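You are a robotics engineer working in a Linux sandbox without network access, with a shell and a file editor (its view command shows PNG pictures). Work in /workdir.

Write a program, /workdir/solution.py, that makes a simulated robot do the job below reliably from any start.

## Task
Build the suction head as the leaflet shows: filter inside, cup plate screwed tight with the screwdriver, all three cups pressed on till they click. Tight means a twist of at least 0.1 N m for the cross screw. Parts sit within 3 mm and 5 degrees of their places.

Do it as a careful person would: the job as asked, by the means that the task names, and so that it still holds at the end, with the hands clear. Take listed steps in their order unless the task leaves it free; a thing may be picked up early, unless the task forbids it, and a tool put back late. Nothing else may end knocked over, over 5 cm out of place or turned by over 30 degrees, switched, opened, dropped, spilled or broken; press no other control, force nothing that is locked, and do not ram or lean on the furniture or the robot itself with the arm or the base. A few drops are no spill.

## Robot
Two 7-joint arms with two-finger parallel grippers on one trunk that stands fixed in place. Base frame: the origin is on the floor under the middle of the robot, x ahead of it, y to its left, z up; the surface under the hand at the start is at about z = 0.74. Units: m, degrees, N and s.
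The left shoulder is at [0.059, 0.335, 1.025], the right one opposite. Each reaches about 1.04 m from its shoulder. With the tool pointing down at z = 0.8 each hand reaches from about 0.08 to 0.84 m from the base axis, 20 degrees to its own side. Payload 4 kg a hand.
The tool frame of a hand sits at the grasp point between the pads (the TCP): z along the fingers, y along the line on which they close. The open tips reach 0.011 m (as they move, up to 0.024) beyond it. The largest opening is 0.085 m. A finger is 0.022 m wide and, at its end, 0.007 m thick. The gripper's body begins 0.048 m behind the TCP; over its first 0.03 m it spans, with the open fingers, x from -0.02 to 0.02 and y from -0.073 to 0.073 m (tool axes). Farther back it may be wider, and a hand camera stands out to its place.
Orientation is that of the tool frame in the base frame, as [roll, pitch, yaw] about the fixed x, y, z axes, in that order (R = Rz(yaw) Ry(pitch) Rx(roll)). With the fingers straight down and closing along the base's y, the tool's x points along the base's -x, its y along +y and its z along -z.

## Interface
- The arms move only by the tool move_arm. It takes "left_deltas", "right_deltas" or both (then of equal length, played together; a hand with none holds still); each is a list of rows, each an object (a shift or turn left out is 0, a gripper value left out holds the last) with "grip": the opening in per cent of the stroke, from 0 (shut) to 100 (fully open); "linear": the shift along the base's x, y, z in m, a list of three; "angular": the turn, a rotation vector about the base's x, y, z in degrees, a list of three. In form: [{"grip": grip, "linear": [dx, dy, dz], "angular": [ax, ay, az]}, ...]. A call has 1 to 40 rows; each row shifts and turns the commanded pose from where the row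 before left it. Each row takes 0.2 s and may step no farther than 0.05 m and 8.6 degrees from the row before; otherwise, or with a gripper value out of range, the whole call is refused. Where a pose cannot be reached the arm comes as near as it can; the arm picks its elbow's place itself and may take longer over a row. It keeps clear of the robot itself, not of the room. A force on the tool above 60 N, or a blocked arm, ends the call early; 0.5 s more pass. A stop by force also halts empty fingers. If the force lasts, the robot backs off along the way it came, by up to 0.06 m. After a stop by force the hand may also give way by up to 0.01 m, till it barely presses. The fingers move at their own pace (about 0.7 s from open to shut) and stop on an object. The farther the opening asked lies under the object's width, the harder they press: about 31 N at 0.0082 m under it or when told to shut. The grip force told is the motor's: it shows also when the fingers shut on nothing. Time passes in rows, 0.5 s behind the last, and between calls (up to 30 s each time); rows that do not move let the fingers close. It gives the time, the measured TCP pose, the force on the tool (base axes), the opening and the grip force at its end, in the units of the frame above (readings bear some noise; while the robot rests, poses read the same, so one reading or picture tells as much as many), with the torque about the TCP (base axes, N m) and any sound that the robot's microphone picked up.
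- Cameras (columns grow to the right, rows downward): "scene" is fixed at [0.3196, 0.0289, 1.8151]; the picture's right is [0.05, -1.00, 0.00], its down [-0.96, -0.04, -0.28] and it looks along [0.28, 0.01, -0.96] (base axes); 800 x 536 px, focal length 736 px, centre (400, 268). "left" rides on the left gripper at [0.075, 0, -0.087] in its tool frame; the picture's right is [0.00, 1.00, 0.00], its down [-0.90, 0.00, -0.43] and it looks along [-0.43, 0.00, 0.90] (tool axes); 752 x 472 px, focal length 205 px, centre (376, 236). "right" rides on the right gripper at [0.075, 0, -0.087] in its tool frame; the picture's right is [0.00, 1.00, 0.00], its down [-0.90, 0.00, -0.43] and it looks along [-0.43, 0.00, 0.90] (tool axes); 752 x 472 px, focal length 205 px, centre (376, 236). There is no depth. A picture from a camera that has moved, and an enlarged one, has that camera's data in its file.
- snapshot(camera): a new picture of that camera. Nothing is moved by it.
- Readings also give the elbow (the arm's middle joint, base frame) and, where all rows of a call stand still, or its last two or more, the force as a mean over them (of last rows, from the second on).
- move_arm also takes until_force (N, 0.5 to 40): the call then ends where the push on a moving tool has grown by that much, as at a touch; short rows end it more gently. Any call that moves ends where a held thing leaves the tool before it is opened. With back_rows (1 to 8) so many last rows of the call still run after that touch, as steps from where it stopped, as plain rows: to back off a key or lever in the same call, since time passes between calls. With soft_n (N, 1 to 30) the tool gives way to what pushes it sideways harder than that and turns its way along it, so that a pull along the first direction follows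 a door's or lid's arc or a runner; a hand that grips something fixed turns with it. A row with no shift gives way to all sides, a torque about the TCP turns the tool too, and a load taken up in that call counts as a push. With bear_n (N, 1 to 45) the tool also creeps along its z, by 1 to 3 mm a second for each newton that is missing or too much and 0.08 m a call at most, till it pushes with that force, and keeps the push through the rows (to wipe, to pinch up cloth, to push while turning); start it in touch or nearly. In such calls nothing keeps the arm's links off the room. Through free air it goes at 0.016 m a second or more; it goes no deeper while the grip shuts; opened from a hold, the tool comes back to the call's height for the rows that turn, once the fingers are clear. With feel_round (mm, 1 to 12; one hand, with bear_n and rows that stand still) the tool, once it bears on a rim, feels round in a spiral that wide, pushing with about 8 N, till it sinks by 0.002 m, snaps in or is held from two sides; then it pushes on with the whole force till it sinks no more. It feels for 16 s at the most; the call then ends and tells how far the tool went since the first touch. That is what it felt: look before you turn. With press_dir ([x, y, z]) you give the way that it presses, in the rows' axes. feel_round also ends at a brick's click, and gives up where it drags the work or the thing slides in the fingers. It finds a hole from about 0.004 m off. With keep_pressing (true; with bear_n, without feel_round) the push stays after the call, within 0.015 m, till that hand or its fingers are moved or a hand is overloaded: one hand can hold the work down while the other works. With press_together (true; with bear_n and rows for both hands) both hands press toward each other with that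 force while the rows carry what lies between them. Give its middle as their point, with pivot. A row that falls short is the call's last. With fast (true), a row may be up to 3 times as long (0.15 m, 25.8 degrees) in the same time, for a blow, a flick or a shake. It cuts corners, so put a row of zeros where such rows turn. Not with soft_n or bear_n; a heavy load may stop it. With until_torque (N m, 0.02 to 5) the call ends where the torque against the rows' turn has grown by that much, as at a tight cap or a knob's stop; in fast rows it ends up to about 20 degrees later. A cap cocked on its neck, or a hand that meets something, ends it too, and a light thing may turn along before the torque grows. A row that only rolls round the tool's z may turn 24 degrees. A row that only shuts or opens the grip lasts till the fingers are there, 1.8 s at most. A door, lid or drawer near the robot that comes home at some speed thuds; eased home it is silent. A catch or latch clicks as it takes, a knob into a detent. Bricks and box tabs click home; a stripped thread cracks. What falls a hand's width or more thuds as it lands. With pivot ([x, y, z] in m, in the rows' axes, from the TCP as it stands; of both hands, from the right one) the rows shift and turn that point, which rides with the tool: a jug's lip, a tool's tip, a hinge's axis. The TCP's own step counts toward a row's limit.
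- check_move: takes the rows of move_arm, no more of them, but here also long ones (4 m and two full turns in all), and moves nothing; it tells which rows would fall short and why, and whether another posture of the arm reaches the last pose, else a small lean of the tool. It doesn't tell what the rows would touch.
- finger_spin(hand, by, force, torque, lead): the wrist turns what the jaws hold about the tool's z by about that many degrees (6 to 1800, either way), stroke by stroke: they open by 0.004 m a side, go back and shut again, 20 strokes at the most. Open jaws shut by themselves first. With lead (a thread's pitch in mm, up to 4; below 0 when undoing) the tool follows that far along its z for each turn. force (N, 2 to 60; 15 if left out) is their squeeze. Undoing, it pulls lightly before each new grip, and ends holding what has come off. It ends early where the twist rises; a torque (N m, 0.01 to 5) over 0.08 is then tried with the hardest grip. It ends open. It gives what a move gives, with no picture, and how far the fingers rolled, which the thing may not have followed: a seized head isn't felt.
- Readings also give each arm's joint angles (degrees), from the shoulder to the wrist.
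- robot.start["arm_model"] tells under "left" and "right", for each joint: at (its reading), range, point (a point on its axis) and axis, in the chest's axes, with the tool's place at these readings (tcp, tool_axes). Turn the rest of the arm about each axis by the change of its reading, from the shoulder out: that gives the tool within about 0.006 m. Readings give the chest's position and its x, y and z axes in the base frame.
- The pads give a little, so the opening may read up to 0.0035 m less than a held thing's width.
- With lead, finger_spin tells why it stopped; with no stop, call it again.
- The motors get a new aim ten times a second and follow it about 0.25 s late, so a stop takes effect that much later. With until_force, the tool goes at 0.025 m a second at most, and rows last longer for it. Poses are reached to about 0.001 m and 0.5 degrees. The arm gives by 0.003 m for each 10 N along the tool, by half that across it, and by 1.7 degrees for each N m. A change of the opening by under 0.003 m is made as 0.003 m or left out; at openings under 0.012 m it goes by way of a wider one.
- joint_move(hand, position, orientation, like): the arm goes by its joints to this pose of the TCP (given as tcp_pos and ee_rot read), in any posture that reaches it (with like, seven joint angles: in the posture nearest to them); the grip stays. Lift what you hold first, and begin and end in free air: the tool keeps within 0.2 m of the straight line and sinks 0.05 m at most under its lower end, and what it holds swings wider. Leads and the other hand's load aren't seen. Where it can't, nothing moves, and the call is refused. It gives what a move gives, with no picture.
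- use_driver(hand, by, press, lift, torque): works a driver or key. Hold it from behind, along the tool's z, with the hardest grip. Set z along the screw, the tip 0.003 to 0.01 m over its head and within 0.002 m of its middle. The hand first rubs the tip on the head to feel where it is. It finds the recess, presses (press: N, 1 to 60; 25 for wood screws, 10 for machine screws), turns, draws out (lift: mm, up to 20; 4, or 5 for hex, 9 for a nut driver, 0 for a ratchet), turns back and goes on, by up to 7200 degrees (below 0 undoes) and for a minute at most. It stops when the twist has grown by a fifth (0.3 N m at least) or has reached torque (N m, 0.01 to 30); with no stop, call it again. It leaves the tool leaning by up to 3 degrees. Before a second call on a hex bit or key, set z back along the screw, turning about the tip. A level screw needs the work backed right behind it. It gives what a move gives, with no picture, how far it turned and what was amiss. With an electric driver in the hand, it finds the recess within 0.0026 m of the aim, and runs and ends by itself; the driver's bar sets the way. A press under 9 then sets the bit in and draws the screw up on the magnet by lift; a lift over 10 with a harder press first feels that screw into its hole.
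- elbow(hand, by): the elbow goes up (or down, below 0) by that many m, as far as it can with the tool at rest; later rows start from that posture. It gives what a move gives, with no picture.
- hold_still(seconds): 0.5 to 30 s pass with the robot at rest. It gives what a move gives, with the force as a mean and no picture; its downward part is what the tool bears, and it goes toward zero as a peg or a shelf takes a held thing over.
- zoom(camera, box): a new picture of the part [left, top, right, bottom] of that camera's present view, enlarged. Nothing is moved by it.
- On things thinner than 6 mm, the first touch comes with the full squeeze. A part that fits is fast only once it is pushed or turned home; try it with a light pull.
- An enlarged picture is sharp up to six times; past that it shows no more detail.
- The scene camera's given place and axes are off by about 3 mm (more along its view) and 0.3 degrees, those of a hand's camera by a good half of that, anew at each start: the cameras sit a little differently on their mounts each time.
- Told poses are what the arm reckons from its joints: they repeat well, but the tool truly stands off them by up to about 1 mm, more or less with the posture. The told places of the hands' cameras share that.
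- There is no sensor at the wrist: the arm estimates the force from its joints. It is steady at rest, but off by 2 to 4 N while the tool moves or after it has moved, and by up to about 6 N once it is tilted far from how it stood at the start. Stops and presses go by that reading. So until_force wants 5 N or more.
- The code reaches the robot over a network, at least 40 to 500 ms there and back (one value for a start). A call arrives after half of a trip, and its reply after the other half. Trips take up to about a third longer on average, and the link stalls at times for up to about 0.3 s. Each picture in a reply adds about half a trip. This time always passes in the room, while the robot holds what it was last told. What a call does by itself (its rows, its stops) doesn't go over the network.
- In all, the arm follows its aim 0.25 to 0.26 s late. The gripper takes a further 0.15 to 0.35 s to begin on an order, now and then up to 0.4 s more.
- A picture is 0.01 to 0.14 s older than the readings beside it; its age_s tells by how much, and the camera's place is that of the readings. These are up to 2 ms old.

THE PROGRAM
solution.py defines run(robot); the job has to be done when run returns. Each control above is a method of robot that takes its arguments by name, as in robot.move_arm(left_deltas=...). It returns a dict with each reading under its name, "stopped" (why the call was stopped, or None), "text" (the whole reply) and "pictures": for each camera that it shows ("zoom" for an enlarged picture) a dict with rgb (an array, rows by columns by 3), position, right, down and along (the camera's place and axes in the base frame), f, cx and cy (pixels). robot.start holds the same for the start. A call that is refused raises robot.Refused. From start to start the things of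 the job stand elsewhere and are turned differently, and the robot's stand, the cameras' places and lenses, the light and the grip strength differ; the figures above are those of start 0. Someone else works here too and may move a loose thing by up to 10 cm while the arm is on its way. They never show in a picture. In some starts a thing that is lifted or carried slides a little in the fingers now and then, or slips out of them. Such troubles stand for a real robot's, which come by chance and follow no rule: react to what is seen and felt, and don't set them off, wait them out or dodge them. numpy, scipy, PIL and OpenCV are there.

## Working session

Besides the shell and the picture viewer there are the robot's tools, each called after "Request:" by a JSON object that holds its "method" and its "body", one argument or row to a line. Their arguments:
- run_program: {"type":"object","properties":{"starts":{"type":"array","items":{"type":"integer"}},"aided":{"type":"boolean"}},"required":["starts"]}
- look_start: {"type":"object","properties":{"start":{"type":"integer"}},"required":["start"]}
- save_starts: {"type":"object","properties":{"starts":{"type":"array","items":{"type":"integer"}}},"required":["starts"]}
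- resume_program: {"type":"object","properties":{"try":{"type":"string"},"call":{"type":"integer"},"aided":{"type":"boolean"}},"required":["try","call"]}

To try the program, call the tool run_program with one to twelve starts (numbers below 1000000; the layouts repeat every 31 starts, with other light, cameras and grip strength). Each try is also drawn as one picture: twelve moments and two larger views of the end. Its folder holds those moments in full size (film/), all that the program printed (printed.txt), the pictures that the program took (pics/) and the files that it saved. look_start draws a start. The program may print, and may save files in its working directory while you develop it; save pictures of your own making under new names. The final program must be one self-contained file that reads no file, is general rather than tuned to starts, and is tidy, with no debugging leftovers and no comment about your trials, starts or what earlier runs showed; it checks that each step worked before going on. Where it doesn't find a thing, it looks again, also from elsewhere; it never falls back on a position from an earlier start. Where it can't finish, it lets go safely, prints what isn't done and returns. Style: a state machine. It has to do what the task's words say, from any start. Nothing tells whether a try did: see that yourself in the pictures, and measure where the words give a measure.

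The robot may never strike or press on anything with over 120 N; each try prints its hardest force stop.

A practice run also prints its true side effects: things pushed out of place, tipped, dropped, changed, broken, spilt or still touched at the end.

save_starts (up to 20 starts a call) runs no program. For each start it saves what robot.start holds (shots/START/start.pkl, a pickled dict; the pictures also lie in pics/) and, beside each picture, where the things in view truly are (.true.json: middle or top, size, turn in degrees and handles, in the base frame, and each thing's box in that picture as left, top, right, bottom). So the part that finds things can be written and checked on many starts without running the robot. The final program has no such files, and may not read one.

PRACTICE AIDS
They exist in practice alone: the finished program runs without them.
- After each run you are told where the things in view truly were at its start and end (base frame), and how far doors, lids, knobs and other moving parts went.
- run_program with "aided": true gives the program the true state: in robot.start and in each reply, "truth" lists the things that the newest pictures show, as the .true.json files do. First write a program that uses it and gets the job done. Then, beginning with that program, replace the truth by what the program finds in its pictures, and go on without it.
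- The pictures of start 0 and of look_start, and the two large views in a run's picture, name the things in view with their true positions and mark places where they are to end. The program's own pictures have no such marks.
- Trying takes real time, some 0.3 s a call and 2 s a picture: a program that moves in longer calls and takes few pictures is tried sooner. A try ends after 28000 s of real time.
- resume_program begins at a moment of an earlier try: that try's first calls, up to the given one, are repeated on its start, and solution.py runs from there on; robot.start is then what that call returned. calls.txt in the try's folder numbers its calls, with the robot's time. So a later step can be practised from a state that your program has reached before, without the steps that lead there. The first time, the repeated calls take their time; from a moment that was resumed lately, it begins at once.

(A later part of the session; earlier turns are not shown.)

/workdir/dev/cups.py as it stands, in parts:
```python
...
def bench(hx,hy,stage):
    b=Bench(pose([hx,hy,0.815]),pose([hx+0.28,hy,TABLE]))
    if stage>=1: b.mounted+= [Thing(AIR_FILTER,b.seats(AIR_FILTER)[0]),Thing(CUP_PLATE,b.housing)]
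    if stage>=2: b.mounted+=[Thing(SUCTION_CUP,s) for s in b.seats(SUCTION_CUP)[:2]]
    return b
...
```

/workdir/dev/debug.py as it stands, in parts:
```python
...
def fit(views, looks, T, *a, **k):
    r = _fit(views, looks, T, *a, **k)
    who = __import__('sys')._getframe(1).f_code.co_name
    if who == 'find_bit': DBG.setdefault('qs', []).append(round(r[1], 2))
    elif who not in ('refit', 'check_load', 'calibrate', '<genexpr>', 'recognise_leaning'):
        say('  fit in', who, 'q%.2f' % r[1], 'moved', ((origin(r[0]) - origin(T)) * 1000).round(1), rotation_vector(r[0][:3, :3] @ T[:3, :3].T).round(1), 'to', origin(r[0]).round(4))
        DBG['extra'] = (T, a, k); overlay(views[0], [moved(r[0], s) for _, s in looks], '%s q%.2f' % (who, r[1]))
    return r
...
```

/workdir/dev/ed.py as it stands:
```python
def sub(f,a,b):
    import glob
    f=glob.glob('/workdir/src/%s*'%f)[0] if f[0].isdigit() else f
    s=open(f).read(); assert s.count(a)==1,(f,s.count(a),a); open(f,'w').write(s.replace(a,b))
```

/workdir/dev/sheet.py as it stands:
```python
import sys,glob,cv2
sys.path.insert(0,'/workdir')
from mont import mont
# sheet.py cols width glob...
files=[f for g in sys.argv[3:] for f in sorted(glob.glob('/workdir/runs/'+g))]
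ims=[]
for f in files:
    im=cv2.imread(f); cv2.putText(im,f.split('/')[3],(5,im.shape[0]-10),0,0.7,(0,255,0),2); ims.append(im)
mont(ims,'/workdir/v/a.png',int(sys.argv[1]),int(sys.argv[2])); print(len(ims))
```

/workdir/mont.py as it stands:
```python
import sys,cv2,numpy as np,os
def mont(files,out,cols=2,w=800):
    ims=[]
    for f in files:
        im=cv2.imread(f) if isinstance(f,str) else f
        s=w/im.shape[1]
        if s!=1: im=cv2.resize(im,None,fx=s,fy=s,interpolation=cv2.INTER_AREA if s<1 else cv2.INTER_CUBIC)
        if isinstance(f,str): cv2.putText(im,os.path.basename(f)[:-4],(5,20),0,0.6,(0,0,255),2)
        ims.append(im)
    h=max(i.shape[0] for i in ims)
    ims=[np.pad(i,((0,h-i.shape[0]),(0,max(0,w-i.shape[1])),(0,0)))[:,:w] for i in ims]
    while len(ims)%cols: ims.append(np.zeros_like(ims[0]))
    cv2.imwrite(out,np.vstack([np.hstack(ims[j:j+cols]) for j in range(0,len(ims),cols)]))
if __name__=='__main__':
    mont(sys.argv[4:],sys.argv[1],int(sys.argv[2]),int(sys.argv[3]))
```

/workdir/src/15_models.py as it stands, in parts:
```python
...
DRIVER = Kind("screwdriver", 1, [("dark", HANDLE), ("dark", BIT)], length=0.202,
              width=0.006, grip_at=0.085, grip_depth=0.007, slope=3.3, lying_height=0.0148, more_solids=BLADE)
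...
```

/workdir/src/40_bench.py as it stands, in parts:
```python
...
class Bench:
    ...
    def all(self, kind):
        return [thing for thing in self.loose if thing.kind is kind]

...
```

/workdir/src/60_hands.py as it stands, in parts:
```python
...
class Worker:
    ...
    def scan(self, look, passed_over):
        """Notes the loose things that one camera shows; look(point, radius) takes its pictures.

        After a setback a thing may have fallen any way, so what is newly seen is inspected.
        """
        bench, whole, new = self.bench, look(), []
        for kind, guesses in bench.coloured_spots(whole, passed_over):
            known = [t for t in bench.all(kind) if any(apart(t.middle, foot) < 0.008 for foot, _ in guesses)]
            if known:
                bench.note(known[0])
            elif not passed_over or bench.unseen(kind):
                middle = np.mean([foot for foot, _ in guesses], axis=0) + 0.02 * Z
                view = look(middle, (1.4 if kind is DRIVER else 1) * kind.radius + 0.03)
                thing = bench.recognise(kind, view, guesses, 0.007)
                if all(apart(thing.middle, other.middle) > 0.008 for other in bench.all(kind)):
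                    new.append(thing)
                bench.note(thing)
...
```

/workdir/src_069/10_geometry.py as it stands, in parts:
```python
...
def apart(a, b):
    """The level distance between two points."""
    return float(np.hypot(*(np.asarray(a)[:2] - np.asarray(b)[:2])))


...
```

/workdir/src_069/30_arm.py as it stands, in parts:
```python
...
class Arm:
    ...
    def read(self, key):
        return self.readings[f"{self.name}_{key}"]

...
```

```bash
cd /workdir; cut -c1-200 runs/070_start58/log.txt; ls runs/070_start58/dbg | grep jpg; python3 dev/sheet.py 3 600 '070_start58/dbg/*.jpg' '070_start58/film/*1[12]*'
```

```text
[683 0s] STATE return_driver
[685 0s]   see(scene) screwdriver q0.33 at [0.5413 0.0791 0.7851] tilt 64
[699 1369s]   fit in fitted q0.20 moved [ 3.1  7.9 -1.7] [-0.8 -0.6  1.9] to [0.5399 0.0867 0.8107]
[699 1369s]   fit in fitted q0.56 moved [ 4.4 -1.6 -7.5] [ 4.   2.3 -3.7] to [0.5329 0.0801 0.7928]
[699 1369s]   fit in fitted q0.17 moved [6.3 3.5 1.8] [-16.5  -5.   -6.3] to [0.5291 0.0448 0.7251]
[699 1369s]   fit in fitted q0.11 moved [6.2 3.1 0.4] [-15.   -0.    1.5] to [0.5072 0.1238 0.7311]
[699 1369s]   fit in fitted q0.18 moved [ 2.9  7.2 -4.2] [2.3 2.5 4.4] to [0.5334 0.086  0.8127]
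[699 1369s]   fit in fitted q0.12 moved [4.6 3.9 0.9] [-0.3  6.5  8.4] to [0.5317 0.0777 0.804 ]
[699 1369s]   fit in fitted q0.40 moved [ -4.4   3.  -10.7] [-6.5 -8.3 -7.9] to [0.5306 0.0776 0.796 ]
[699 1369s]   fit in fitted q0.20 moved [  0.5   5.5 -12.6] [ 4.3 -6.9 -3.1] to [0.5349 0.0806 0.8042]
[699 1369s]   fit in fitted q0.21 moved [-3.5  6.  -1.9] [-0.3  0.8  4.4] to [0.5407 0.0846 0.8127]
[699 1369s]   fit in fitted q0.19 moved [ 3.1 -2.7 -8.7] [1.3 2.  6.5] to [0.532  0.0869 0.8096]
[699 1369s]   fit in fitted q0.14 moved [11.5  5.3 -5.4] [-12.8  -0.7  -3.4] to [0.5216 0.112  0.7153]
[699 1369s]   fit in fitted q0.14 moved [ 1.3 21.  -6.2] [ 4.4  2.1 -1.1] to [0.5686 0.1236 0.7211]
[699 1369s]   fit in fitted q0.18 moved [ 5.2 20.5 -5.5] [-5.6  2.1  3.6] to [0.5384 0.1058 0.819 ]
[699 1369s]   fit in fitted q0.54 moved [ -1.1   1.8 -10.2] [ 7.1 -6.   5.5] to [0.533  0.0805 0.7933]
[699 1369s]   fit in fitted q0.11 moved [ 9.4  9.8 -0. ] [-13.1  -0.7   0.8] to [0.5037 0.1406 0.7398]
[699 1369s]   fit in fitted q0.22 moved [-0.5  4.3  0.4] [ 4.2 10.3 -1.7] to [0.5333 0.0856 0.8084]
[699 1369s]   fit in fitted q0.13 moved [15.2 10.8 -1.2] [-9.7 -3.5  2.2] to [0.584  0.1093 0.7242]
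[699 1369s]   fit in fitted q0.44 moved [ 2.7 12.7 -2.8] [12.2  6.5 10.9] to [0.5341 0.0835 0.796 ]
[699 1369s]   fit in fitted q0.14 moved [11.6  3.5 -6. ] [-14.5  -3.3  -2. ] to [0.5243 0.1122 0.7274]
[699 1369s]   fit in fitted q0.41 moved [  3.9   5.1 -15.1] [ 12.3 -17.3   2.1] to [0.5352 0.0853 0.7973]
[699 1369s]   fit in fitted q0.19 moved [ -2.7  -0.9 -12.1] [ 15.3 -15.8  -0.7] to [0.5324 0.0767 0.7981]
[699 1369s]   fit in fitted q0.14 moved [12.7  8.2  2.8] [-9.9  0.1  3.6] to [0.5842 0.1123 0.7331]
[699 1369s]   fit in fitted q0.20 moved [  5.1   3.1 -10.7] [-6.3  0.   1.5] to [0.5372 0.0932 0.8074]
[699 1369s]   fit in fitted q0.18 moved [-0.4  7.5 -2.7] [ 1.5 -9.  -1.8] to [0.5327 0.0799 0.8064]
[699 1369s]   fit in fitted q0.21 moved [ 8.3 -0.7  0.4] [ 3.6  2.  -1. ] to [0.5367 0.0919 0.8074]
[699 1369s]   fit in fitted q0.18 moved [1.9 6.1 1.5] [ 0.7 -7.2  8. ] to [0.5446 0.0876 0.8068]
[699 1369s]   fit in fitted q0.19 moved [-1.4  0.6 -8.3] [ 1.9  0.3 -6.3] to [0.5324 0.0881 0.809 ]
[699 1369s]   fit in fitted q0.14 moved [ 1.8 10.8 -5.3] [-3.1 -6.2 -1.7] to [0.534  0.0931 0.7849]
[699 1369s]   fit in fitted q0.23 moved [-3.7  5.1  0.4] [-6.4 -0.2  2.5] to [0.5404 0.0853 0.8087]
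[699 1369s]   fit in fitted q0.15 moved [  3.3  -3.9 -12.5] [-12.7   1.6   1.5] to [0.5059 0.1035 0.7224]
[699 1369s]   fit in fitted q0.24 moved [  2.6   4.9 -12.1] [-3.7 -3.4  4.9] to [0.5376 0.0852 0.8099]
[699 1369s]   fit in fitted q0.18 moved [ 9.5  7.8 -4.9] [ 4.3  1.3 -1.5] to [0.5291 0.1343 0.7202]
[699 1369s]   fit in fitted q0.55 moved [ 5.4  2.4 -1.5] [ 8.6 -2.  -4.7] to [0.5333 0.0802 0.7941]
[699 1369s]   fit in fitted q0.26 moved [  1.5  10.6 -10.7] [ 8.9 -4.9  6.4] to [0.5376 0.0878 0.8022]
[699 1369s]   fit in fitted q0.18 moved [  8.8   3.4 -11.3] [ 17.6 -13.5  12. ] to [0.5323 0.078  0.7964]
[699 1369s]   fit in fitted q0.19 moved [ 3.2  4.  -2.6] [-9.9  6.7 12.2] to [0.5354 0.0803 0.8037]
[699 1369s]   fit in fitted q0.21 moved [ 1.7 10.2  0.1] [-5.4 -3.5  0.4] to [0.5346 0.0809 0.8041]
[699 1369s]   fit in fitted q0.16 moved [ 5.1 -4.3  0.2] [ 1.2 -5.9  7.5] to [0.531  0.0755 0.8031]
[699 1369s]   fit in fitted q0.20 moved [ -1.   -1.5 -15.3] [  4.  -12.2   0.8] to [0.5336 0.0783 0.7969]
[699 1369s]   fit in fitted q0.21 moved [ 1.1  1.7 -2.3] [-1.1  0.   1.3] to [0.536  0.0795 0.8049]
[699 1369s]   fit in fitted q0.08 moved [-0.   6.2 -8.4] [-7.4  6.8 -2.2] to [0.5485 0.0929 0.7843]
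[699 1369s]   fit in fitted q0.16 moved [ 0.9 -0.8 -8. ] [ 5.2 -8.8 -5. ] to [0.5361 0.0805 0.8138]
[699 1369s]   fit in fitted q0.15 moved [ 5.7 16.1  0.3] [ 3.5 -4.4 -5.8] to [0.5894 0.1321 0.7341]
[699 1369s]   fit in fitted q0.11 moved [ -5.2   1.1 -15.2] [-6.3 -9.3 10.1] to [0.5339 0.0969 0.782 ]
[699 1369s]   fit in fitted q0.13 moved [ 8.2 11.8 -6.7] [10.4 -2.6 -3.1] to [0.5812 0.0986 0.723 ]
[699 1369s]   fit in fitted q0.19 moved [  2.9  -0.  -10.9] [-3.1  0.9  8.1] to [0.5352 0.081  0.8057]
[699 1369s]   fit in fitted q0.18 moved [ -4.1   1.5 -18. ] [-7.3  7.4 11.6] to [0.5308 0.0874 0.7774]
[699 1369s]   fit in fitted q0.12 moved [-0.9 19.4 -6.5] [-3.1  2.3  2.5] to [0.5875 0.121  0.7329]
[699 1369s]   fit in fitted q0.45 moved [ 2.6  5.6 -3.2] [17.1  1.2  0.3] to [0.5332 0.0811 0.7931]
[699 1369s]   fit in fitted q0.20 moved [2.6 0.1 0.3] [-0.7 -1.8 -4.3] to [0.5318 0.0868 0.8089]
[699 1369s]   fit in fitted q0.23 moved [-2.8 10.  -5.2] [16.3  7.7  1.6] to [0.5317 0.0795 0.7966]
[699 1369s]   fit in fitted q0.25 moved [ 3.1 -3.1  4.9] [-4.9 -0.4 -6.3] to [0.5357 0.0852 0.795 ]
[699 1369s]   fit in fitted q0.19 moved [4.3 4.2 1.6] [ 4.4 -4.1 -1.6] to [0.5357 0.0802 0.803 ]
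[699 1369s]   fit in fitted q0.13 moved [-3.6 14.2 -4. ] [1.6 4.1 2.3] to [0.586  0.1137 0.7287]
[699 1369s]   fit in fitted q0.16 moved [2.3 1.7 1.9] [4.8 1.6 4. ] to [0.5315 0.0817 0.8105]
[699 1369s]   fit in fitted q0.54 moved [  2.8  -1.2 -19.8] [  4.3 -11.8  -5.5] to [0.5338 0.0802 0.7932]
[699 1369s]   fit in fitted q0.32 moved [ 4.   3.6 -6.5] [ 10.4 -13.6  -4. ] to [0.5337 0.0895 0.806 ]
[699 1369s]   fit in fitted q0.15 moved [-6.2  4.  -5.1] [1.6 3.5 1.5] to [0.5326 0.0787 0.8039]
[699 1369s]   fit in fitted q0.12 moved [ 4.3 12.8 -7.7] [ -4.4 -12.3  -1. ] to [0.5388 0.1074 0.7931]
[699 1369s]   fit in fitted q0.12 moved [ 8.7  3.6 -5.3] [ 2.1 -3.2  2.3] to [0.4956 0.1157 0.7234]
[699 1369s]   fit in fitted q0.14 moved [ 0.7  3.6 -7. ] [-1.3 -1.2  4.1] to [0.5478 0.0937 0.8047]
[699 1369s]   fit in fitted q0.12 moved [  4.2  -1.1 -20.4] [-5.5 -7.7  7.7] to [0.4939 0.1217 0.7133]
[699 1369s]   fit in fitted q0.14 moved [  3.8   3.7 -11.8] [ 15.9 -11.   -3.4] to [0.5467 0.0987 0.7929]
[699 1369s]   fit in fitted q0.11 moved [ 7.   7.5 -6.9] [-11.7  -1.2   4. ] to [0.5049 0.1415 0.7402]
[699 1369s]   fit in fitted q0.08 moved [-2.2  4.4 -2.6] [10.2 -0.7  8.3] to [0.5425 0.0918 0.7992]
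[699 1369s]   fit in fitted q0.08 moved [-1.1  0.4 -6.9] [ 3.1 -0.6 -4.3] to [0.5459 0.0904 0.7969]
[699 1369s]   fit in fitted q0.16 moved [-1.6 15.4 -7.6] [4.9 1.2 9.6] to [0.5372 0.1133 0.8003]
[699 1369s]   fit in fitted q0.07 moved [ 9.2 20.8  1.6] [ -6.8 -13.1  -1.7] to [0.532  0.1081 0.8033]
[699 1369s]   fit in fitted q0.13 moved [ 1.2  2.5 -5.8] [15.6 -9.6 -2.5] to [0.5437 0.0965 0.799 ]
[699 1369s]   fit in fitted q0.13 moved [-2.9 20.6  5. ] [-3.2  5.1  3.3] to [0.5834 0.1122 0.7349]
[699 1369s]   fit in fitted q0.09 moved [ 0.2  1.1 -9.3] [-5.2  1.   6.4] to [0.5259 0.0843 0.7977]
[699 1369s]   fit in fitted q0.40 moved [ 5.1  2.7 -5.2] [-12.7   0.    3.8] to [0.5355 0.0797 0.7876]
[699 1369s]   fit in fitted q0.08 moved [12.4 14.2 -9.3] [-10.5  -9.   -3. ] to [0.5538 0.0912 0.8054]
[699 1369s]   fit in fitted q0.10 moved [  2.2   4.7 -11.2] [-12.9 -12.3 -14.2] to [0.5305 0.097  0.7893]
[699 1369s]   fit in fitted q0.53 moved [ 7.4  6.7 -8.5] [  1.7 -16.4  -6.4] to [0.5333 0.0809 0.7951]
[699 1369s]   fit in fitted q0.16 moved [ 3.2 -2.5 -5.1] [-3.7  2.6 -1.1] to [0.5314 0.0889 0.8089]
[699 1369s]   fit in fitted q0.18 moved [ 1.3 -0.7 -5.2] [1.3 1.  1.3] to [0.5316 0.0867 0.815 ]
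[699 1369s]   fit in fitted q0.13 moved [ 0.6  1.  -1.3] [  0.8  -1.2 -10.4] to [0.5441 0.0812 0.8036]
[699 1369s]   fit in fitted q0.17 moved [-8.9  2.  -1.7] [ 3.1 -5.4  4.7] to [0.5289 0.1    0.8123]
[699 1369s]   fit in fitted q0.12 moved [ 0.3 10.2  2.4] [-4.2  3.9  6.4] to [0.5342 0.0567 0.7217]
[699 1369s]   fit in fitted q0.21 moved [ 3.   0.3 -4.7] [-7.9  2.8  2.8] to [0.5322 0.0843 0.8083]
[699 1369s]   fit in fitted q0.11 moved [ 3.1  0.9 -3.4] [-5.6 -6.1 -2.9] to [0.5356 0.094  0.7943]
[699 1369s]   fit in fitted q0.06 moved [ -0.   -1.2 -12.7] [ 1.1 -6.1  4.6] to [0.529  0.0958 0.7954]
[699 1369s]   fit in fitted q0.09 moved [ 4.8  1.8 -3.9] [5.  5.2 8.9] to [0.5514 0.0916 0.8098]
[699 1369s]   fit in fitted q0.06 moved [ 4.4  4.9 -4.1] [-0.2 -1.4  1.3] to [0.5253 0.0918 0.7984]
[699 1369s]   fit in fitted q0.14 moved [ 1.9  5.8 -9.7] [3.7 6.7 1.2] to [0.531  0.0948 0.8072]
[699 1369s]   fit in fitted q0.07 moved [ 0.6  6.1 -4.7] [ 1.5 -4.1 -3.8] to [0.5436 0.084  0.8008]
[699 1369s]   fit in fitted q0.10 moved [1.9 2.  2.6] [-11.8 -17.8  11.9] to [0.5308 0.0805 0.8001]
[699 1369s]   fit in fitted q0.06 moved [ 2.9 19.5 -4.4] [-11.8   2.    1.9] to [0.5309 0.1088 0.8005]
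[699 1369s]   fit in fitted q0.08 moved [ 4.2 20.6 -0.7] [ -5.7   3.3 -10.2] to [0.532  0.0998 0.8097]
[699 1369s]   fit in fitted q0.15 moved [  5.3   5.6 -13.8] [ 15.2 -15.1  17.8] to [0.5311 0.0825 0.7907]
[699 1369s]   fit in fitted q0.09 moved [  4.8  18.3 -15.4] [-15.9  -7.9  -3.9] to [0.5316 0.1111 0.7828]
[699 1369s]   fit in fitted q0.05 moved [ 0.9  6.1 -3.5] [ -4.1 -10.3  -2.1] to [0.528  0.0969 0.7972]
[699 1369s]   fit in fitted q0.05 moved [  0.7   4.7 -10.7] [ 3.  -7.9 -4.2] to [0.5267 0.0942 0.8013]
[699 1369s]   fit in fitted q0.25 moved [ 1.4  7.9 -8.3] [ -5.8 -10.    1.7] to [0.5401 0.0852 0.8087]
[699 1369s]   fit in fitted q0.14 moved [-2.5  5.5 -7.1] [-3.2 -3.2  7.4] to [0.5336 0.1053 0.8014]
[699 1369s]   fit in fitted q0.12 moved [-2.2 -6.   2.7] [-11.   -0.2  -0.5] to [0.5396 0.087  0.8084]
[699 1369s]   fit in fitted q0.18 moved [-5.   1.8 -3. ] [13.8  4.   1.1] to [0.5348 0.08   0.8105]
[699 1369s]   fit in fitted q0.13 moved [9.1 3.6 2.3] [-11.8   0.8   5.8] to [0.5771 0.0423 0.7426]
[699 1369s]   fit in fitted q0.12 moved [ 1.6  3.3 -2.6] [ -7.  -12.2   6.6] to [0.5386 0.0889 0.7907]
[699 1369s]   fit in fitted q0.09 moved [ 1.6  6.9 -8.3] [-9.3  1.7  2.4] to [0.5434 0.101  0.7985]
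[699 1369s]   fit in fitted q0.17 moved [ 6.7  5.9 -2.7] [-13.   -0.9   9.6] to [0.5321 0.1421 0.73  ]
[699 1369s]   fit in fitted q0.11 moved [-3.   6.1 -0.7] [2.5 4.3 7.3] to [0.5433 0.0972 0.8048]
[699 1369s]   fit in fitted q0.11 moved [16.8  5.6  3.1] [ 1.4 -5.5 -6.1] to [0.5172 0.1409 0.7268]
[699 1369s]   fit in fitted q0.11 moved [-0.7 -2.1 -8.6] [-5.2 -6.8 -6.8] to [0.5409 0.0927 0.7951]
[699 1369s]   fit in fitted q0.22 moved [ 1.   5.2 -6.4] [1.3 7.2 7.1] to [0.5384 0.1022 0.8076]
[699 1369s]   fit in fitted q0.13 moved [  5.7  -1.8 -14.8] [ -3.1 -13.9  -6.7] to [0.5339 0.0974 0.7957]
[699 1369s]   fit in fitted q0.06 moved [ 5.3  3.9 -4.8] [-3.6 -6.   3.7] to [0.5251 0.0915 0.7993]
[699 1369s]   fit in fitted q0.13 moved [10.   2.   1.2] [8.6 3.3 9.1] to [0.5323 0.0776 0.8017]
[699 1369s]   fit in fitted q0.09 moved [  1.9   8.8 -10.1] [ 4.2 -2.9 -8.5] to [0.5442 0.0863 0.8021]
[699 1369s]   fit in fitted q0.10 moved [-0.6  4.8 -3.6] [1.9 3.  4.7] to [0.5433 0.0891 0.8038]
[699 1369s]   fit in fitted q0.13 moved [-3.7  1.3 -5.4] [-0.7  0.4  3.4] to [0.5328 0.0964 0.7963]
[699 1369s]   fit in fitted q0.07 moved [ 5.6  0.4 -6.3] [-14.2   0.9   4.3] to [0.5288 0.0902 0.7941]
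[699 1369s]   fit in fitted q0.26 moved [  6.8  -1.2 -18.2] [ 11.6 -17.7   0.1] to [0.5348 0.0787 0.7977]
[699 1369s]   fit in fitted q0.08 moved [ 3.9  5.3 -2.9] [ 3.9 -1.8  2.7] to [0.5429 0.1018 0.7981]
[699 1369s]   fit in fitted q0.13 moved [18.2 13.2  6.7] [-6.1 -2.4  1.9] to [0.519  0.1518 0.738 ]
[699 1369s]   fit in fitted q0.11 moved [ 1.1  7.6 -6.4] [ 8.8  6.6 -0.4] to [0.5414 0.0947 0.7917]
[699 1369s]   fit in fitted q0.14 moved [-6.8 18.3 -1.6] [8.4 6.4 2.6] to [0.5733 0.1602 0.745 ]
[699 1369s]   fit in fitted q0.20 moved [ 8.3 16.4 -0.9] [ 2.4 13.8 10.4] to [0.5356 0.0991 0.817 ]
[699 1369s]   fit in fitted q0.20 moved [10.9 -6.4  6.2] [-7.7 -2.8  4.9] to [0.5525 0.0712 0.806 ]
[699 1369s]   fit in fitted q0.21 moved [ 5.9 20.6  8. ] [-4.3 -6.  -8.7] to [0.5533 0.0992 0.8184]
[699 1369s]   fit in fitted q0.06 moved [ 4.1  4.6 -6.4] [-1.6 -3.2 -0.7] to [0.4808 0.0528 0.7358]
[699 1369s]   fit in fitted q0.06 moved [18.5  9.   5.5] [-14.5  -6.3   7.8] to [0.5596 0.0316 0.7536]
[699 1369s]   fit in fitted q0.08 moved [-2.7 20.4  9.2] [-10.1  -2.6  -7.6] to [0.5336 0.0327 0.7723]
[699 1369s]   fit in fitted q0.13 moved [ 3.2  0.4 -1.2] [ 8.8 -5.5 -3.8] to [0.5434 0.0958 0.7991]
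[699 1369s]   fit in fitted q0.10 moved [1.2 3.3 0.7] [-1.  12.5 -1. ] to [0.5261 0.0828 0.8007]
[699 1369s]   fit in fitted q0.17 moved [-0.6 -2.3 -4.6] [ 1.4 -3.1  8.1] to [0.5373 0.0906 0.7972]
[699 1369s]   fit in fitted q0.17 moved [11.2 -0.1 16.9] [ 7.6 13.8 11.9] to [0.539  0.0757 0.8149]
[699 1369s]   fit in fitted q0.10 moved [ 2.   9.9 -1.9] [ 2.9 -2.4  3. ] to [0.5409 0.1034 0.7972]
[699 1369s]   fit in fitted q0.18 moved [  1.8   2.1 -11.2] [-4.4  0.4  0.4] to [0.5421 0.091  0.8063]
[699 1369s]   fit in fitted q0.06 moved [ 5.9  1.2 -3.5] [-0.2 -2.9  0.1] to [0.5283 0.095  0.8045]
[699 1369s]   fit in fitted q0.07 moved [ 6.4 20.1 -3.4] [-1.7  3.6  0.3] to [0.5331 0.1102 0.8042]
[699 1369s]   fit in fitted q0.06 moved [13.7 16.4  6.1] [-0.4  6.2  9.1] to [0.5015 0.0281 0.7781]
[699 1369s]   fit in fitted q0.09 moved [ 2.6  1.  -5.7] [-4.   0.6 -1.8] to [0.5438 0.0821 0.8079]
[699 1369s]   fit in fitted q0.10 moved [ 18.7  15.2 -11.3] [-8.6  6.3 11.1] to [0.5049 0.0393 0.8397]
[699 1369s]   fit in fitted q0.13 moved [14.3  5.2 -6.6] [-8.2 -0.5  1.2] to [0.5233 0.1115 0.7253]
[699 1369s]   fit in fitted q0.08 moved [20.2  7.7  7.1] [-17.4  -8.9  13.1] to [0.4914 0.0322 0.8025]
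[699 1369s]   fit in fitted q0.14 moved [-1.4 14.8 -4.2] [-4.2 -6.4 -3.7] to [0.5348 0.1089 0.7975]
[699 1369s]   fit in fitted q0.12 moved [ 0.8 15.8 -0.4] [ -4.7 -10.6 -11.6] to [0.5471 0.0925 0.8121]
[699 1369s]   fit in fitted q0.21 moved [ 6.2  8.5 -2.2] [ 6.5 -3.   0. ] to [0.5357 0.0803 0.8049]
[699 1369s]   fit in fitted q0.18 moved [ 7.7  3.8 -1.6] [-3.5 -5.5 -1.5] to [0.5542 0.0845 0.7918]
[699 1369s]   fit in fitted q0.15 moved [-4.5  0.6  0.7] [ 0.3  2.1 -4.8] to [0.5991 0.0281 0.7814]
[699 1369s]   fit in fitted q0.18 moved [ 2.6  0.7 -6.1] [-8.4 -2.6 -4. ] to [0.5452 0.0813 0.8095]
[699 1369s]   fit in fitted q0.16 moved [ 2.8  9.6 -5.5] [-1.4 -2.5  1.1] to [0.5374 0.0869 0.7887]
[699 1369s]   fit in fitted q0.09 moved [-0.5  8.1 -0. ] [-1.2 -3.4 -2.2] to [0.6013 0.0282 0.8067]
[699 1369s]   fit in fitted q0.06 moved [0.6 6.3 3.4] [-4.6  2.5 -1. ] to [0.4721 0.0421 0.7617]
[699 1369s]   fit in fitted q0.16 moved [ 2.1  1.4 -6.3] [-0.1 -1.3  0.2] to [0.5426 0.0799 0.7948]
[699 1369s]   fit in fitted q0.11 moved [-2.4  7.7 -8.1] [-9.5  1.3 -2.3] to [0.5462 0.0961 0.8027]
[699 1369s]   fit in fitted q0.10 moved [ 4.8  0.7 -4.1] [-15.   -0.6   3.9] to [0.5316 0.0936 0.7933]
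[699 1369s]   fit in fitted q0.20 moved [-2.3  2.8  0.9] [ 5.9 -4.9  7.7] to [0.5306 0.0828 0.8021]
[699 1369s]   fit in fitted q0.18 moved [  3.8   2.3 -18.5] [-12.7   0.5  -4.9] to [0.539  0.0857 0.7816]
[699 1369s]   fit in fitted q0.52 moved [ -0.9  -1.3 -12.2] [  5.2 -14.6  -5.9] to [0.5328 0.0808 0.7936]
[699 1369s]   fit in fitted q0.14 moved [ 3.9 -0.  -4.8] [-2.7 -1.1 -4.9] to [0.6114 0.0921 0.8479]
[699 1369s]   fit in fitted q0.08 moved [ 2.9  2.8 -7.9] [-14.8   7.7  -9. ] to [0.5265 0.0814 0.7985]
[699 1369s]   fit in fitted q0.11 moved [ 2.4 11.3  1.8] [0.8 3.6 2.8] to [0.5138 0.0631 0.7206]
[699 1369s]   fit in fitted q0.24 moved [ 8.8 13.6  4.9] [-17.    2.5   6.6] to [0.53   0.0991 0.8051]
[699 1369s]   fit in fitted q0.05 moved [7.2 0.8 0.5] [-10.8  -2.4   3.5] to [0.6002 0.0423 0.7532]
[699 1369s]   fit in fitted q0.08 moved [  5.9   0.9 -19.2] [ -8.5 -13.   -0.3] to [0.5331 0.0941 0.7877]
[699 1369s]   fit in fitted q0.09 moved [5.6 2.2 1. ] [3.5 4.5 4.6] to [0.5247 0.0856 0.8047]
[699 1369s]   fit in fitted q0.08 moved [ 6.2  2.6 -3.9] [-1.  -0.6  5.3] to [0.5497 0.0905 0.8029]
[699 1369s]   fit in fitted q0.12 moved [5.3 4.4 7.8] [-3.6 -0.2  3.5] to [0.5204 0.05   0.7279]
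[699 1369s]   fit in fitted q0.17 moved [  1.4   0.1 -10.3] [15.3  8.4 -3.6] to [0.5392 0.0971 0.8107]
[699 1369s]   fit in fitted q0.10 moved [-1.7  3.3 -3.7] [-9.3 -2.3 -0.3] to [0.5436 0.0829 0.8069]
[699 1369s]   fit in fitted q0.11 moved [ 4.9 13.4 -3.2] [-6.3  0.6  5. ] to [0.5496 0.1016 0.8086]
[699 1369s]   fit in fitted q0.10 moved [-1.7 19.5 -4.6] [13.3 -6.5 -2.8] to [0.5393 0.0293 0.8482]
[699 1369s]   fit in fitted q0.06 moved [-1.3  9.2 -1.7] [ 0.8  1.  -3.4] to [0.4701 0.035  0.7695]
[699 1369s]   fit in fitted q0.16 moved [  7.    5.  -16.6] [ 6.5 -7.2 -1.1] to [0.5508 0.0864 0.7897]
[699 1369s]   fit in fitted q0.06 moved [-4.   4.6 -6.2] [-2.  -0.3  3.1] to [0.526  0.0958 0.797 ]
[699 1369s]   fit in fitted q0.19 moved [-2.3 -0.4 -3.7] [-13.    3.5   8. ] to [0.5384 0.078  0.8033]
[699 1369s]   fit in fitted q0.09 moved [-18.4  20.9   7.9] [ -7.4  -7.9 -13.9] to [0.5716 0.0385 0.842 ]
[699 1369s]   fit in fitted q0.15 moved [ 8.3  3.2 -2.9] [ 2.2 16.  17.3] to [0.5328 0.0931 0.8136]
[699 1369s]   fit in fitted q0.13 moved [ 9.8 -1.2 -4.8] [-7.2 -9.9 11.1] to [0.544  0.0787 0.799 ]
[699 1369s]   fit in fitted q0.08 moved [  8.3   0.8 -17.2] [-12.  -7.  -6.] to [0.5344 0.0978 0.7845]
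[699 1369s]   fit in fitted q0.12 moved [9.  9.5 3.8] [-13.2   2.    3.2] to [0.5184 0.0741 0.7353]
[699 1369s]   fit in fitted q0.13 moved [ 0.   3.3 -1.9] [ 0.2 -6.5  7.6] to [0.5472 0.0928 0.8026]
[699 1369s]   fit in fitted q0.05 moved [ 3.5 16.4 -9.2] [-0.7  7.5  2.8] to [0.4804 0.0621 0.754 ]
[699 1369s]   fit in fitted q0.12 moved [-1.5  7.5 -8.7] [-12.8  -3.8  -0. ] to [0.5382 0.1048 0.7951]
[699 1369s]   fit in fitted q0.16 moved [13.9 17.6  7.5] [ -2.6 -12.2  -7. ] to [0.5713 0.0454 0.742 ]
[699 1369s]   fit in fitted q0.21 moved [ -2.4   5.  -12.6] [-2.1 -0.5  5.8] to [0.5328 0.083  0.8104]
[699 1369s]   fit in fitted q0.16 moved [ 3.7 -1.9  8.2] [-8.9  2.1  4.4] to [0.571  0.0391 0.7461]
[699 1369s]   fit in fitted q0.06 moved [18.6 17.6 -3.4] [-11.    7.4   8.3] to [0.5027 0.031  0.8202]
[699 1369s]   fit in fitted q0.07 moved [-1.5  5.4 -4.7] [-6.6  1.8 -0.3] to [0.5985 0.1009 0.7394]
[699 1369s]   fit in fitted q0.12 moved [ 7.4 -1.8 -5. ] [-14.4  -3.9  15.3] to [0.5257 0.0855 0.798 ]
[699 1369s]   fit in fitted q0.05 moved [-1.8 -0.9  3.9] [-6.4 -4.6 -1.5] to [0.5891 0.0223 0.7634]
[699 1369s]   fit in fitted q0.14 moved [-0.5  0.8 -4. ] [-1.  -0.9 -2.7] to [0.5493 0.0853 0.8007]
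[699 1369s]   fit in fitted q0.10 moved [ 6.3  2.7 -6.4] [-5.   2.5 -3.7] to [0.5258 0.0841 0.7956]
[699 1369s]   fit in fitted q0.11 moved [ 9.7  3.9 -7. ] [-11.7   1.    3.3] to [0.5246 0.1255 0.734 ]
[699 1369s]   fit in fitted q0.13 moved [5.3 2.7 2.5] [3.  9.7 0.5] to [0.5368 0.0898 0.8014]
[699 1369s]   fit in fitted q0.15 moved [-9.3 -0.2 -1.9] [2.7 1.  2.5] to [0.5393 0.088  0.8062]
[699 1369s]   fit in fitted q0.07 moved [-6.8 -1.5  2.3] [-5.8  7.1  4. ] to [0.4725 0.1403 0.7637]
[699 1369s]   fit in fitted q0.11 moved [-1.5  2.1 -2.7] [-6.5  1.8  1. ] to [0.5421 0.091  0.79  ]
[699 1369s]   fit in fitted q0.15 moved [ 6.3 -5.6  3.2] [-13.3  -4.4  -0.5] to [0.6015 0.0673 0.7441]
[699 1369s]   fit in fitted q0.11 moved [ 0.3 -3.1 -8.5] [-17.4  -0.3   3.1] to [0.536  0.0859 0.7922]
[699 1369s]   fit in fitted q0.14 moved [ 4.   5.7 -8.5] [-11.4  -3.6  -6.6] to [0.552  0.0883 0.786 ]
[699 1369s]   fit in fitted q0.11 moved [ 1.6  2.2 -3.5] [-7.  -1.7 -0.2] to [0.531  0.0905 0.7899]
[699 1369s]   fit in fitted q0.11 moved [ 5.1 -6.6 -5.4] [-5.7 -6.2  4.8] to [0.4964 0.1212 0.7216]
[699 1369s]   fit in fitted q0.14 moved [ 8.6 -0.6  2. ] [17.2  1.7 12.5] to [0.5325 0.0788 0.8046]
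[699 1369s]   fit in fitted q0.13 moved [3.3 5.5 3.2] [-3.   0.2 -0.4] to [0.5874 0.1256 0.7314]
[699 1369s]   fit in fitted q0.14 moved [ 3.1  1.5 -8.4] [ 12.4   1.9 -11.6] to [0.5427 0.1026 0.8053]
[699 1369s]   fit in fitted q0.18 moved [ 2.5  4.1 -7.7] [ 13.8   0.3 -13.1] to [0.5374 0.0957 0.8088]
[699 1369s]   fit in fitted q0.55 moved [ 0.2 -0.1  0.3] [-0.2 -0.6 -0.5] to [0.5331 0.0801 0.7931]
[699 1369s]   fit in fitted q0.55 moved [-0.2 -0.2 -1. ] [-0.5 -0.6 -0.2] to [0.5331 0.08   0.793 ]
[699 1369s]   fit in fitted q0.55 moved [ 0.1 -0.5 -0.2] [-0.6  0.  -0.1] to [0.5331 0.08   0.7932]
[699 1369s]   fit in fitted q0.55 moved [-0.7 -0.2 -0.2] [-0.2 -0.4  0.2] to [0.5331 0.08   0.793 ]
[699 1369s]   fit in fitted q0.55 moved [-0.3 -0.9 -2.1] [-1.1 -0.3 -0.2] to [0.5331 0.08   0.7931]
[699 1369s]   fit in fitted q0.55 moved [ 0.3 -0.7 -0.6] [-0.1 -0.9 -1.3] to [0.5331 0.0801 0.7931]
[699 1369s]   fit in fitted q0.55 moved [-0.2 -1.1 -0.1] [ 1.6 -1.1  0. ] to [0.5331 0.08   0.793 ]
[699 1369s]   fit in fitted q0.55 moved [-0.9 -3.4 -2.7] [ 0.8 -0.6 -0.6] to [0.5331 0.0801 0.7932]
[699 1369s]   !! lean screwdriver q0.55 at [0.5331 0.0801 0.7932] tilt 61 | off [-3.9  1.1  0.2] tilt 74 yaw -105.0 cpu 15
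[704 1394s]   see(scene) screwdriver q0.28 at [0.5637 0.1734 0.8378] tilt 87
[709 1403s]   see(hand) screwdriver q0.48 at [0.5333 0.0789 0.7903] tilt 61 | off [-3.7 -0.1 -2.7] tilt 74 yaw -105.0
[709 1403s]  grasp screwdriver right [0.5289 0.0656 0.7994] yaw -109 lean 0@-180 open 0.022 cost -3.0
[722 1422s]   closed 0.0061 off [ 0.3 -0.3 -0.5] q [22.6, 61.3, -40.8, 65.1, 38.8, 66.4, 8.8]
[731 1440s]  put down [0.4286 0.0434 0.8159] yaw -78 lean 26@101
[731 1440s] STATE return_driver
[735 1445s]   see(scene) screwdriver q0.53 at [0.4269 0.0545 0.7548] tilt 87
[735 1445s] !! DRIVER IS HOME
[735 1445s] cpu 19
001_scene_screwdriver.jpg
002_fitted.jpg
003_fitted.jpg
004_fitted.jpg
005_fitted.jpg
006_fitted.jpg
007_fitted.jpg
008_fitted.jpg
009_fitted.jpg
010_fitted.jpg
011_fitted.jpg
012_fitted.jpg
013_fitted.jpg
014_fitted.jpg
015_fitted.jpg
016_fitted.jpg
017_fitted.jpg
018_fitted.jpg
019_fitted.jpg
020_fitted.jpg
021_fitted.jpg
022_fitted.jpg
023_fitted.jpg
024_fitted.jpg
025_fitted.jpg
026_fitted.jpg
027_fitted.jpg
028_fitted.jpg
029_fitted.jpg
030_fitted.jpg
031_fitted.jpg
032_fitted.jpg
033_fitted.jpg
034_fitted.jpg
035_fitted.jpg
036_fitted.jpg
037_fitted.jpg
038_fitted.jpg
039_fitted.jpg
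040_fitted.jpg
041_fitted.jpg
042_fitted.jpg
043_fitted.jpg
044_fitted.jpg
045_fitted.jpg
046_fitted.jpg
047_fitted.jpg
048_fitted.jpg
049_fitted.jpg
050_fitted.jpg
051_fitted.jpg
052_fitted.jpg
053_fitted.jpg
054_fitted.jpg
055_fitted.jpg
056_fitted.jpg
057_fitted.jpg
058_fitted.jpg
059_fitted.jpg
060_fitted.jpg
061_fitted.jpg
062_fitted.jpg
063_fitted.jpg
064_fitted.jpg
065_fitted.jpg
066_fitted.jpg
067_fitted.jpg
068_fitted.jpg
069_fitted.jpg
070_fitted.jpg
071_fitted.jpg
072_fitted.jpg
073_fitted.jpg
074_fitted.jpg
075_fitted.jpg
076_fitted.jpg
077_fitted.jpg
078_fitted.jpg
079_fitted.jpg
080_fitted.jpg
081_fitted.jpg
082_fitted.jpg
083_fitted.jpg
084_fitted.jpg
085_fitted.jpg
086_fitted.jpg
087_fitted.jpg
088_fitted.jpg
089_fitted.jpg
090_fitted.jpg
091_fitted.jpg
092_fitted.jpg
093_fitted.jpg
094_fitted.jpg
095_fitted.jpg
096_fitted.jpg
097_fitted.jpg
098_fitted.jpg
099_fitted.jpg
100_fitted.jpg
101_fitted.jpg
102_fitted.jpg
103_fitted.jpg
104_fitted.jpg
105_fitted.jpg
106_fitted.jpg
107_fitted.jpg
108_fitted.jpg
109_fitted.jpg
110_fitted.jpg
111_fitted.jpg
112_fitted.jpg
113_fitted.jpg
114_fitted.jpg
115_fitted.jpg
116_fitted.jpg
117_fitted.jpg
118_fitted.jpg
119_fitted.jpg
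120_fitted.jpg
121_fitted.jpg
122_fitted.jpg
123_fitted.jpg
124_fitted.jpg
125_fitted.jpg
126_fitted.jpg
127_fitted.jpg
128_fitted.jpg
129_fitted.jpg
130_fitted.jpg
131_fitted.jpg
132_fitted.jpg
133_fitted.jpg
134_fitted.jpg
135_fitted.jpg
136_fitted.jpg
137_fitted.jpg
138_fitted.jpg
139_fitted.jpg
140_fitted.jpg
141_fitted.jpg
142_fitted.jpg
143_fitted.jpg
144_fitted.jpg
145_fitted.jpg
146_fitted.jpg
147_fitted.jpg
148_fitted.jpg
149_fitted.jpg
150_fitted.jpg
151_fitted.jpg
152_fitted.jpg
153_fitted.jpg
154_fitted.jpg
155_fitted.jpg
156_fitted.jpg
157_fitted.jpg
158_fitted.jpg
159_fitted.jpg
160_fitted.jpg
161_fitted.jpg
162_fitted.jpg
163_fitted.jpg
164_fitted.jpg
165_fitted.jpg
166_fitted.jpg
167_fitted.jpg
168_fitted.jpg
169_fitted.jpg
170_fitted.jpg
171_fitted.jpg
172_fitted.jpg
173_fitted.jpg
174_fitted.jpg
175_fitted.jpg
176_fitted.jpg
177_fitted.jpg
178_fitted.jpg
179_fitted.jpg
180_fitted.jpg
181_fitted.jpg
182_fitted.jpg
183_fitted.jpg
184_fitted.jpg
185_fitted.jpg
186_fitted.jpg
187_fitted.jpg
188_fitted.jpg
189_fitted.jpg
190_fitted.jpg
191_fitted.jpg
192_fitted.jpg
193_fitted.jpg
194_fitted.jpg
195_fitted.jpg
196_fitted.jpg
197_fitted.jpg
198_fitted.jpg
199_fitted.jpg
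200_fitted.jpg
201_fitted.jpg
202_fitted.jpg
203_fitted.jpg
204_fitted.jpg
205_fitted.jpg
206_fitted.jpg
207_fitted.jpg
208_fitted.jpg
209_fitted.jpg
210_lean_screwdriver.jpg
211_lean_screwdriver.jpg
212_lean_screwdriver.jpg
213_scene_screwdriver.jpg
214_hand_screwdriver.jpg
215_scene_screwdriver.jpg
217
```

View /workdir/v/a.png

```text
read_image /workdir/v/a.png failed: ret.returncode=1, ret.stderr=b'convert: the picture is 1800x29346 pixels; each side may be at most 4096\n'
```

```bash
cd /workdir; sed -i "s/'<genexpr>', 'recognise_leaning')/'<genexpr>', 'recognise_leaning', 'fitted')/" dev/debug.py; cat > /tmp/e.py <<'EOF'
exec(open('/workdir/dev/ed.py').read())
sub('60', '''            known = [t for t in bench.all(kind) if any(apart(t.middle, foot) < 0.008 for foot, _ in guesses)]
''', '''            leeway = 0.025 if kind is DRIVER else 0.008
            known = [t for t in bench.all(kind) if any(apart(t.middle, foot) < leeway for foot, _ in guesses)]
''')
EOF
python3 /tmp/e.py; for s in 52 53; do echo == $s; grep -B7 -A7 "press_cup: " runs/069_start$s/log.txt | cut -c1-190; done
```

```text
== 52
[705 1485s]   fit in <lambda> q0.53 moved [1.3 0.1 0.3] [-1.   0.8 -0.8] to [0.4209 0.0182 0.8827]
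[724 1524s]  put down [ 0.4374 -0.0963  0.8171] yaw -63 lean 0@-37
[728 1527s]   see(scene) screwdriver q0.00 at [ 0.4307 -0.0805  0.7548] tilt 87
[751 1572s]   see(hand) screwdriver q0.47 at [ 0.4314 -0.0793  0.7548] tilt 87 | off [ 0.4  1.7 -0.2] tilt 0 yaw -63.0
[751 1572s] STATE press_cup
[755 1577s]   see(scene) screwdriver q0.00 at [ 0.4307 -0.0805  0.7548] tilt 87
[760 1588s]   see(hand) cup q0.02 at [0.335  0.2058 0.758 ] tilt 0 | off [-96.  -23.2   2. ] tilt 78 yaw -67.0
[760 1588s] !! press_cup: the cup is not where it was
[763 1592s] STATE press_cup
[767 1597s]   see(scene) cup q0.72 at [0.4304 0.2296 0.7568] tilt 78 | off [-0.6  0.6  0.8] tilt 78 yaw -67.0
[768 1597s]   see(scene) screwdriver q0.00 at [ 0.4305 -0.0805  0.7548] tilt 87
[781 1618s]   !! lean cup q0.73 at [0.4309 0.2295 0.7573] tilt 78 | off [-0.1  0.5  1.3] tilt 78 yaw -67.0 cpu 10
[787 1642s]   see(hand) cup q0.58 at [0.4306 0.2293 0.7573] tilt 77 | off [-0.4  0.3  1.3] tilt 78 yaw -67.0
[787 1642s]  grasp cup right [0.4184 0.226  0.7683] yaw -165 lean 0@-180 open 0.055 cost -3.0
[800 1663s]   closed 0.0281 off [ 0.2 -0.1 -0.2] q [54.9, 64.2, -5.7, 50.8, 5.4, 65.6, -44.2]
== 53
[818 1644s]    poke True [-0.3  0.   9. ] [2.1, 1.2, 1.3]
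[823 1650s]     ['heard: snap']
[824 1651s]    press 1 4.7 [4.0, 1.4, 1.6] [ 0.63   -0.0576  0.8287]
[828 1657s] STATE press_cup
[834 1668s]   fit in confirm q0.60 moved [-0.4  1.6  0. ] [0. 0. 0.] to [ 0.6282 -0.0595  0.828 ]
[838 1672s]   see(scene) cup q0.59 at [ 0.7178 -0.0637  0.7568] tilt 50 | off [14.8 -1.7 -1.2] tilt 0 yaw 49.0
[842 1679s]   see(hand) cup q0.01 at [0.6071 0.1102 0.758 ] tilt 0 | off [  4.1 -65.8   1. ] tilt 81 yaw 141.0
[842 1679s] !! press_cup: the cup is not where it was
[845 1683s] STATE press_cup
[849 1688s]   fit in confirm q0.61 moved [-0.   1.9  0. ] [0. 0. 0.] to [ 0.6285 -0.0592  0.828 ]
[853 1692s]   see(scene) cup q0.77 at [0.6016 0.1756 0.7568] tilt 80 | off [-1.4 -0.4 -0.2] tilt 81 yaw 141.0
[866 1712s]   !! lean cup q0.65 at [0.6036 0.1757 0.7597] tilt 80 | off [ 0.6 -0.3  2.7] tilt 81 yaw 141.0 cpu 9
[871 1727s]   see(hand) cup q0.61 at [0.6025 0.1753 0.7568] tilt 80 | off [-0.5 -0.7 -0.2] tilt 81 yaw 141.0
[871 1727s]  grasp cup left [0.5908 0.17   0.7671] yaw -156 lean 0@-180 open 0.055 cost -3.0
[884 1747s]   closed 0.0272 off [-0.4  0.3  1.2] q [11.0, 51.1, -9.9, 82.4, 10.2, 47.3, -48.5]
```

```bash
cd /workdir; for s in 57 232; do echo == $s; grep -B11 -A4 "press_cup: " runs/069_start$s/log.txt | cut -c1-190; done
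```

```text
== 57
[882 1813s]   see(hand) cup q0.51 at [0.6377 0.1973 0.8528] tilt 47 | off [6.7 7.3 5.8] tilt 6 yaw 74.0
[886 1818s]   see(hand) cup q0.54 at [0.637  0.1968 0.8528] tilt 43 | off [6.  6.8 5.8] tilt 6 yaw 74.0
[886 1818s]  grasp cup left [0.6312 0.1902 0.8705] yaw 48 lean 0@-180 open 0.055 cost -3.0
[896 1836s]   closed 0.0396 off [0.  0.1 0.1] q [-9.7, 57.5, -54.4, 67.8, 45.0, 75.3, 89.9]
[897 1837s]     ['heard: pop']
[902 1844s]   load cup q0.42 at [0.6303 0.1928 0.8766] tilt 1 | off [ 7.3 10.8 -3.4] tilt 47 yaw 94.0 moved [-2.8 -0.2 -0.3] [ 0.1 -0.5 -1.4] open 0.0396
[902 1844s]   fit in bring q0.00 moved [0. 0. 0.] [0. 0. 0.] to [0.629  0.1903 0.828 ]
[902 1844s]  set_in [0.6305 0.1933 0.8664] yaw 59 lean 43@60 q [-19.4, 75.0, -65.5, 40.9, 20.0, 96.0, 102.0]
[908 1854s]    poke True [-0.6 -0.4  2.6] [0.0, -1.2, 0.4]
[914 1862s]    press 1 -0.4 [0.1, -3.8, 0.8] [0.6285 0.1873 0.8236]
[935 1894s]    press 1 -1.3 [5.1, 7.1, 0.6] None
[938 1898s] !! press_cup: the cup does not click
[941 1902s] STATE press_cup
[945 1909s]   fit in confirm q0.24 moved [-2.2 -3.9  0. ] [0. 0. 0.] to [0.6268 0.1864 0.828 ]
[949 1913s]   see(scene) cup q0.59 at [0.6227 0.1751 0.8398] tilt 90 | off [ 2.7  1.1 -9.2] tilt 52 yaw 92.0
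[962 1935s]   !! lean cup q0.71 at [0.6199 0.1738 0.8503] tilt 52 | off [-0.1 -0.2  1.3] tilt 52 yaw 92.0 cpu 9
== 232
[783 1704s]  grasp cup right [ 0.7768 -0.2697  0.7671] yaw 175 lean 20@175 open 0.055 cost 11.4
[793 1723s]   closed 0.0275 off [0.  0.1 0.1] q [6.9, 58.9, 1.1, 66.9, 5.5, 34.7, -16.2]
[803 1751s]  put down [0.4204 0.0831 0.8171] yaw -15 lean 24@-14
[807 1756s]   see(scene) cup q0.74 at [0.4296 0.0797 0.7568] tilt 78 | off [-0.4 -0.3  0.8] tilt 78 yaw 79.0
[811 1763s]   see(hand) cup q0.56 at [0.4285 0.0799 0.7568] tilt 79 | off [-1.5 -0.1  0.8] tilt 78 yaw 79.0
[811 1763s]  grasp cup left [0.4178 0.0836 0.7674] yaw 161 lean 10@-19 open 0.055 cost -2.6
[823 1785s]   closed 0.0273 off [ 0.  -0.3  0.3] q [3.5, 57.5, -50.8, 97.0, 44.7, 59.2, -52.8]
[830 1803s]   load cup q0.46 at [0.6785 0.0915 0.8768] tilt 2 | off [0.5 1.5 1.8] tilt 1 yaw -148.0 moved [ 1.7  0.  -3. ] [-0.2  1.8 -0.7] open 0.0397
[830 1803s]   fit in bring q0.30 moved [0.2 0.  0. ] [0. 0. 0.] to [0.6792 0.0888 0.828 ]
[830 1803s]  set_in [0.679  0.0937 0.8607] yaw -91 lean 90@89 q [-30.5, 94.9, -71.6, 59.5, -12.8, 62.1, -70.5]
[836 1813s]    poke True [ 0.6  0.  12.7] [5.5, 4.5, 3.4]
[838 1816s] !! press_cup: the cup does not go in
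[848 1842s]  put down [0.4165 0.0796 0.8172] yaw 180 lean 16@-0
[848 1842s] STATE press_cup
[852 1846s]   fit in confirm q0.69 moved [-1.3 -0.2  0. ] [0. 0. 0.] to [0.5903 0.039  0.828 ]
[853 1846s]   fit in confirm q0.71 moved [-0.6 -0.3  0. ] [0. 0. 0.] to [ 0.6777 -0.012   0.828 ]
[857 1852s]   see(scene) cup q0.74 at [0.43   0.0805 0.7568] tilt 67 | off [ 0.  -0.5  0.8] tilt 67 yaw 104.0
[870 1876s]   !! lean cup q0.68 at [0.4298 0.0805 0.7587] tilt 67 | off [-0.2 -0.5  2.7] tilt 67 yaw 104.0 cpu 9
[875 1893s]   see(hand) cup q0.56 at [0.4292 0.0804 0.7568] tilt 66 | off [-0.8 -0.6  0.8] tilt 67 yaw 104.0
[875 1893s]  grasp cup left [0.4201 0.0805 0.7696] yaw 179 lean 20@-1 open 0.055 cost -2.2
[883 1908s]   closed 0.0281 off [ 0.3 -0.1  0.4] q [1.7, 61.9, -50.2, 87.5, 33.9, 66.6, -57.4]
[890 1926s]   load cup q0.43 at [0.68   0.0914 0.8766] tilt 3 | off [1.  1.4 1.6] tilt 1 yaw -145.0 moved [ 1.6  0.6 -2.1] [-0.7  3.4  0.8] open 0.0397
[890 1926s]   fit in bring q0.30 moved [ 0.6 -0.   0. ] [0. 0. 0.] to [0.6795 0.0888 0.828 ]
[890 1926s]  set_in [0.6785 0.0948 0.8605] yaw -90 lean 90@89 q [-30.1, 93.2, -69.7, 59.4, -14.0, 62.3, -70.5]
[896 1936s]    poke True [-0.2 -0.  12.6] [3.3, 4.5, 2.9]
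[898 1938s] !! press_cup: the cup does not go in
[908 1965s]  put down [0.4175 0.0805 0.818 ] yaw -179 lean 16@-1
[908 1965s] STATE press_cup
[912 1969s]   fit in confirm q0.69 moved [-1.3  0.   0. ] [0. 0. 0.] to [0.5903 0.0391 0.828 ]
[913 1969s]   fit in confirm q0.71 moved [-0.5 -0.1  0. ] [0. 0. 0.] to [ 0.6778 -0.0118  0.828 ]
```

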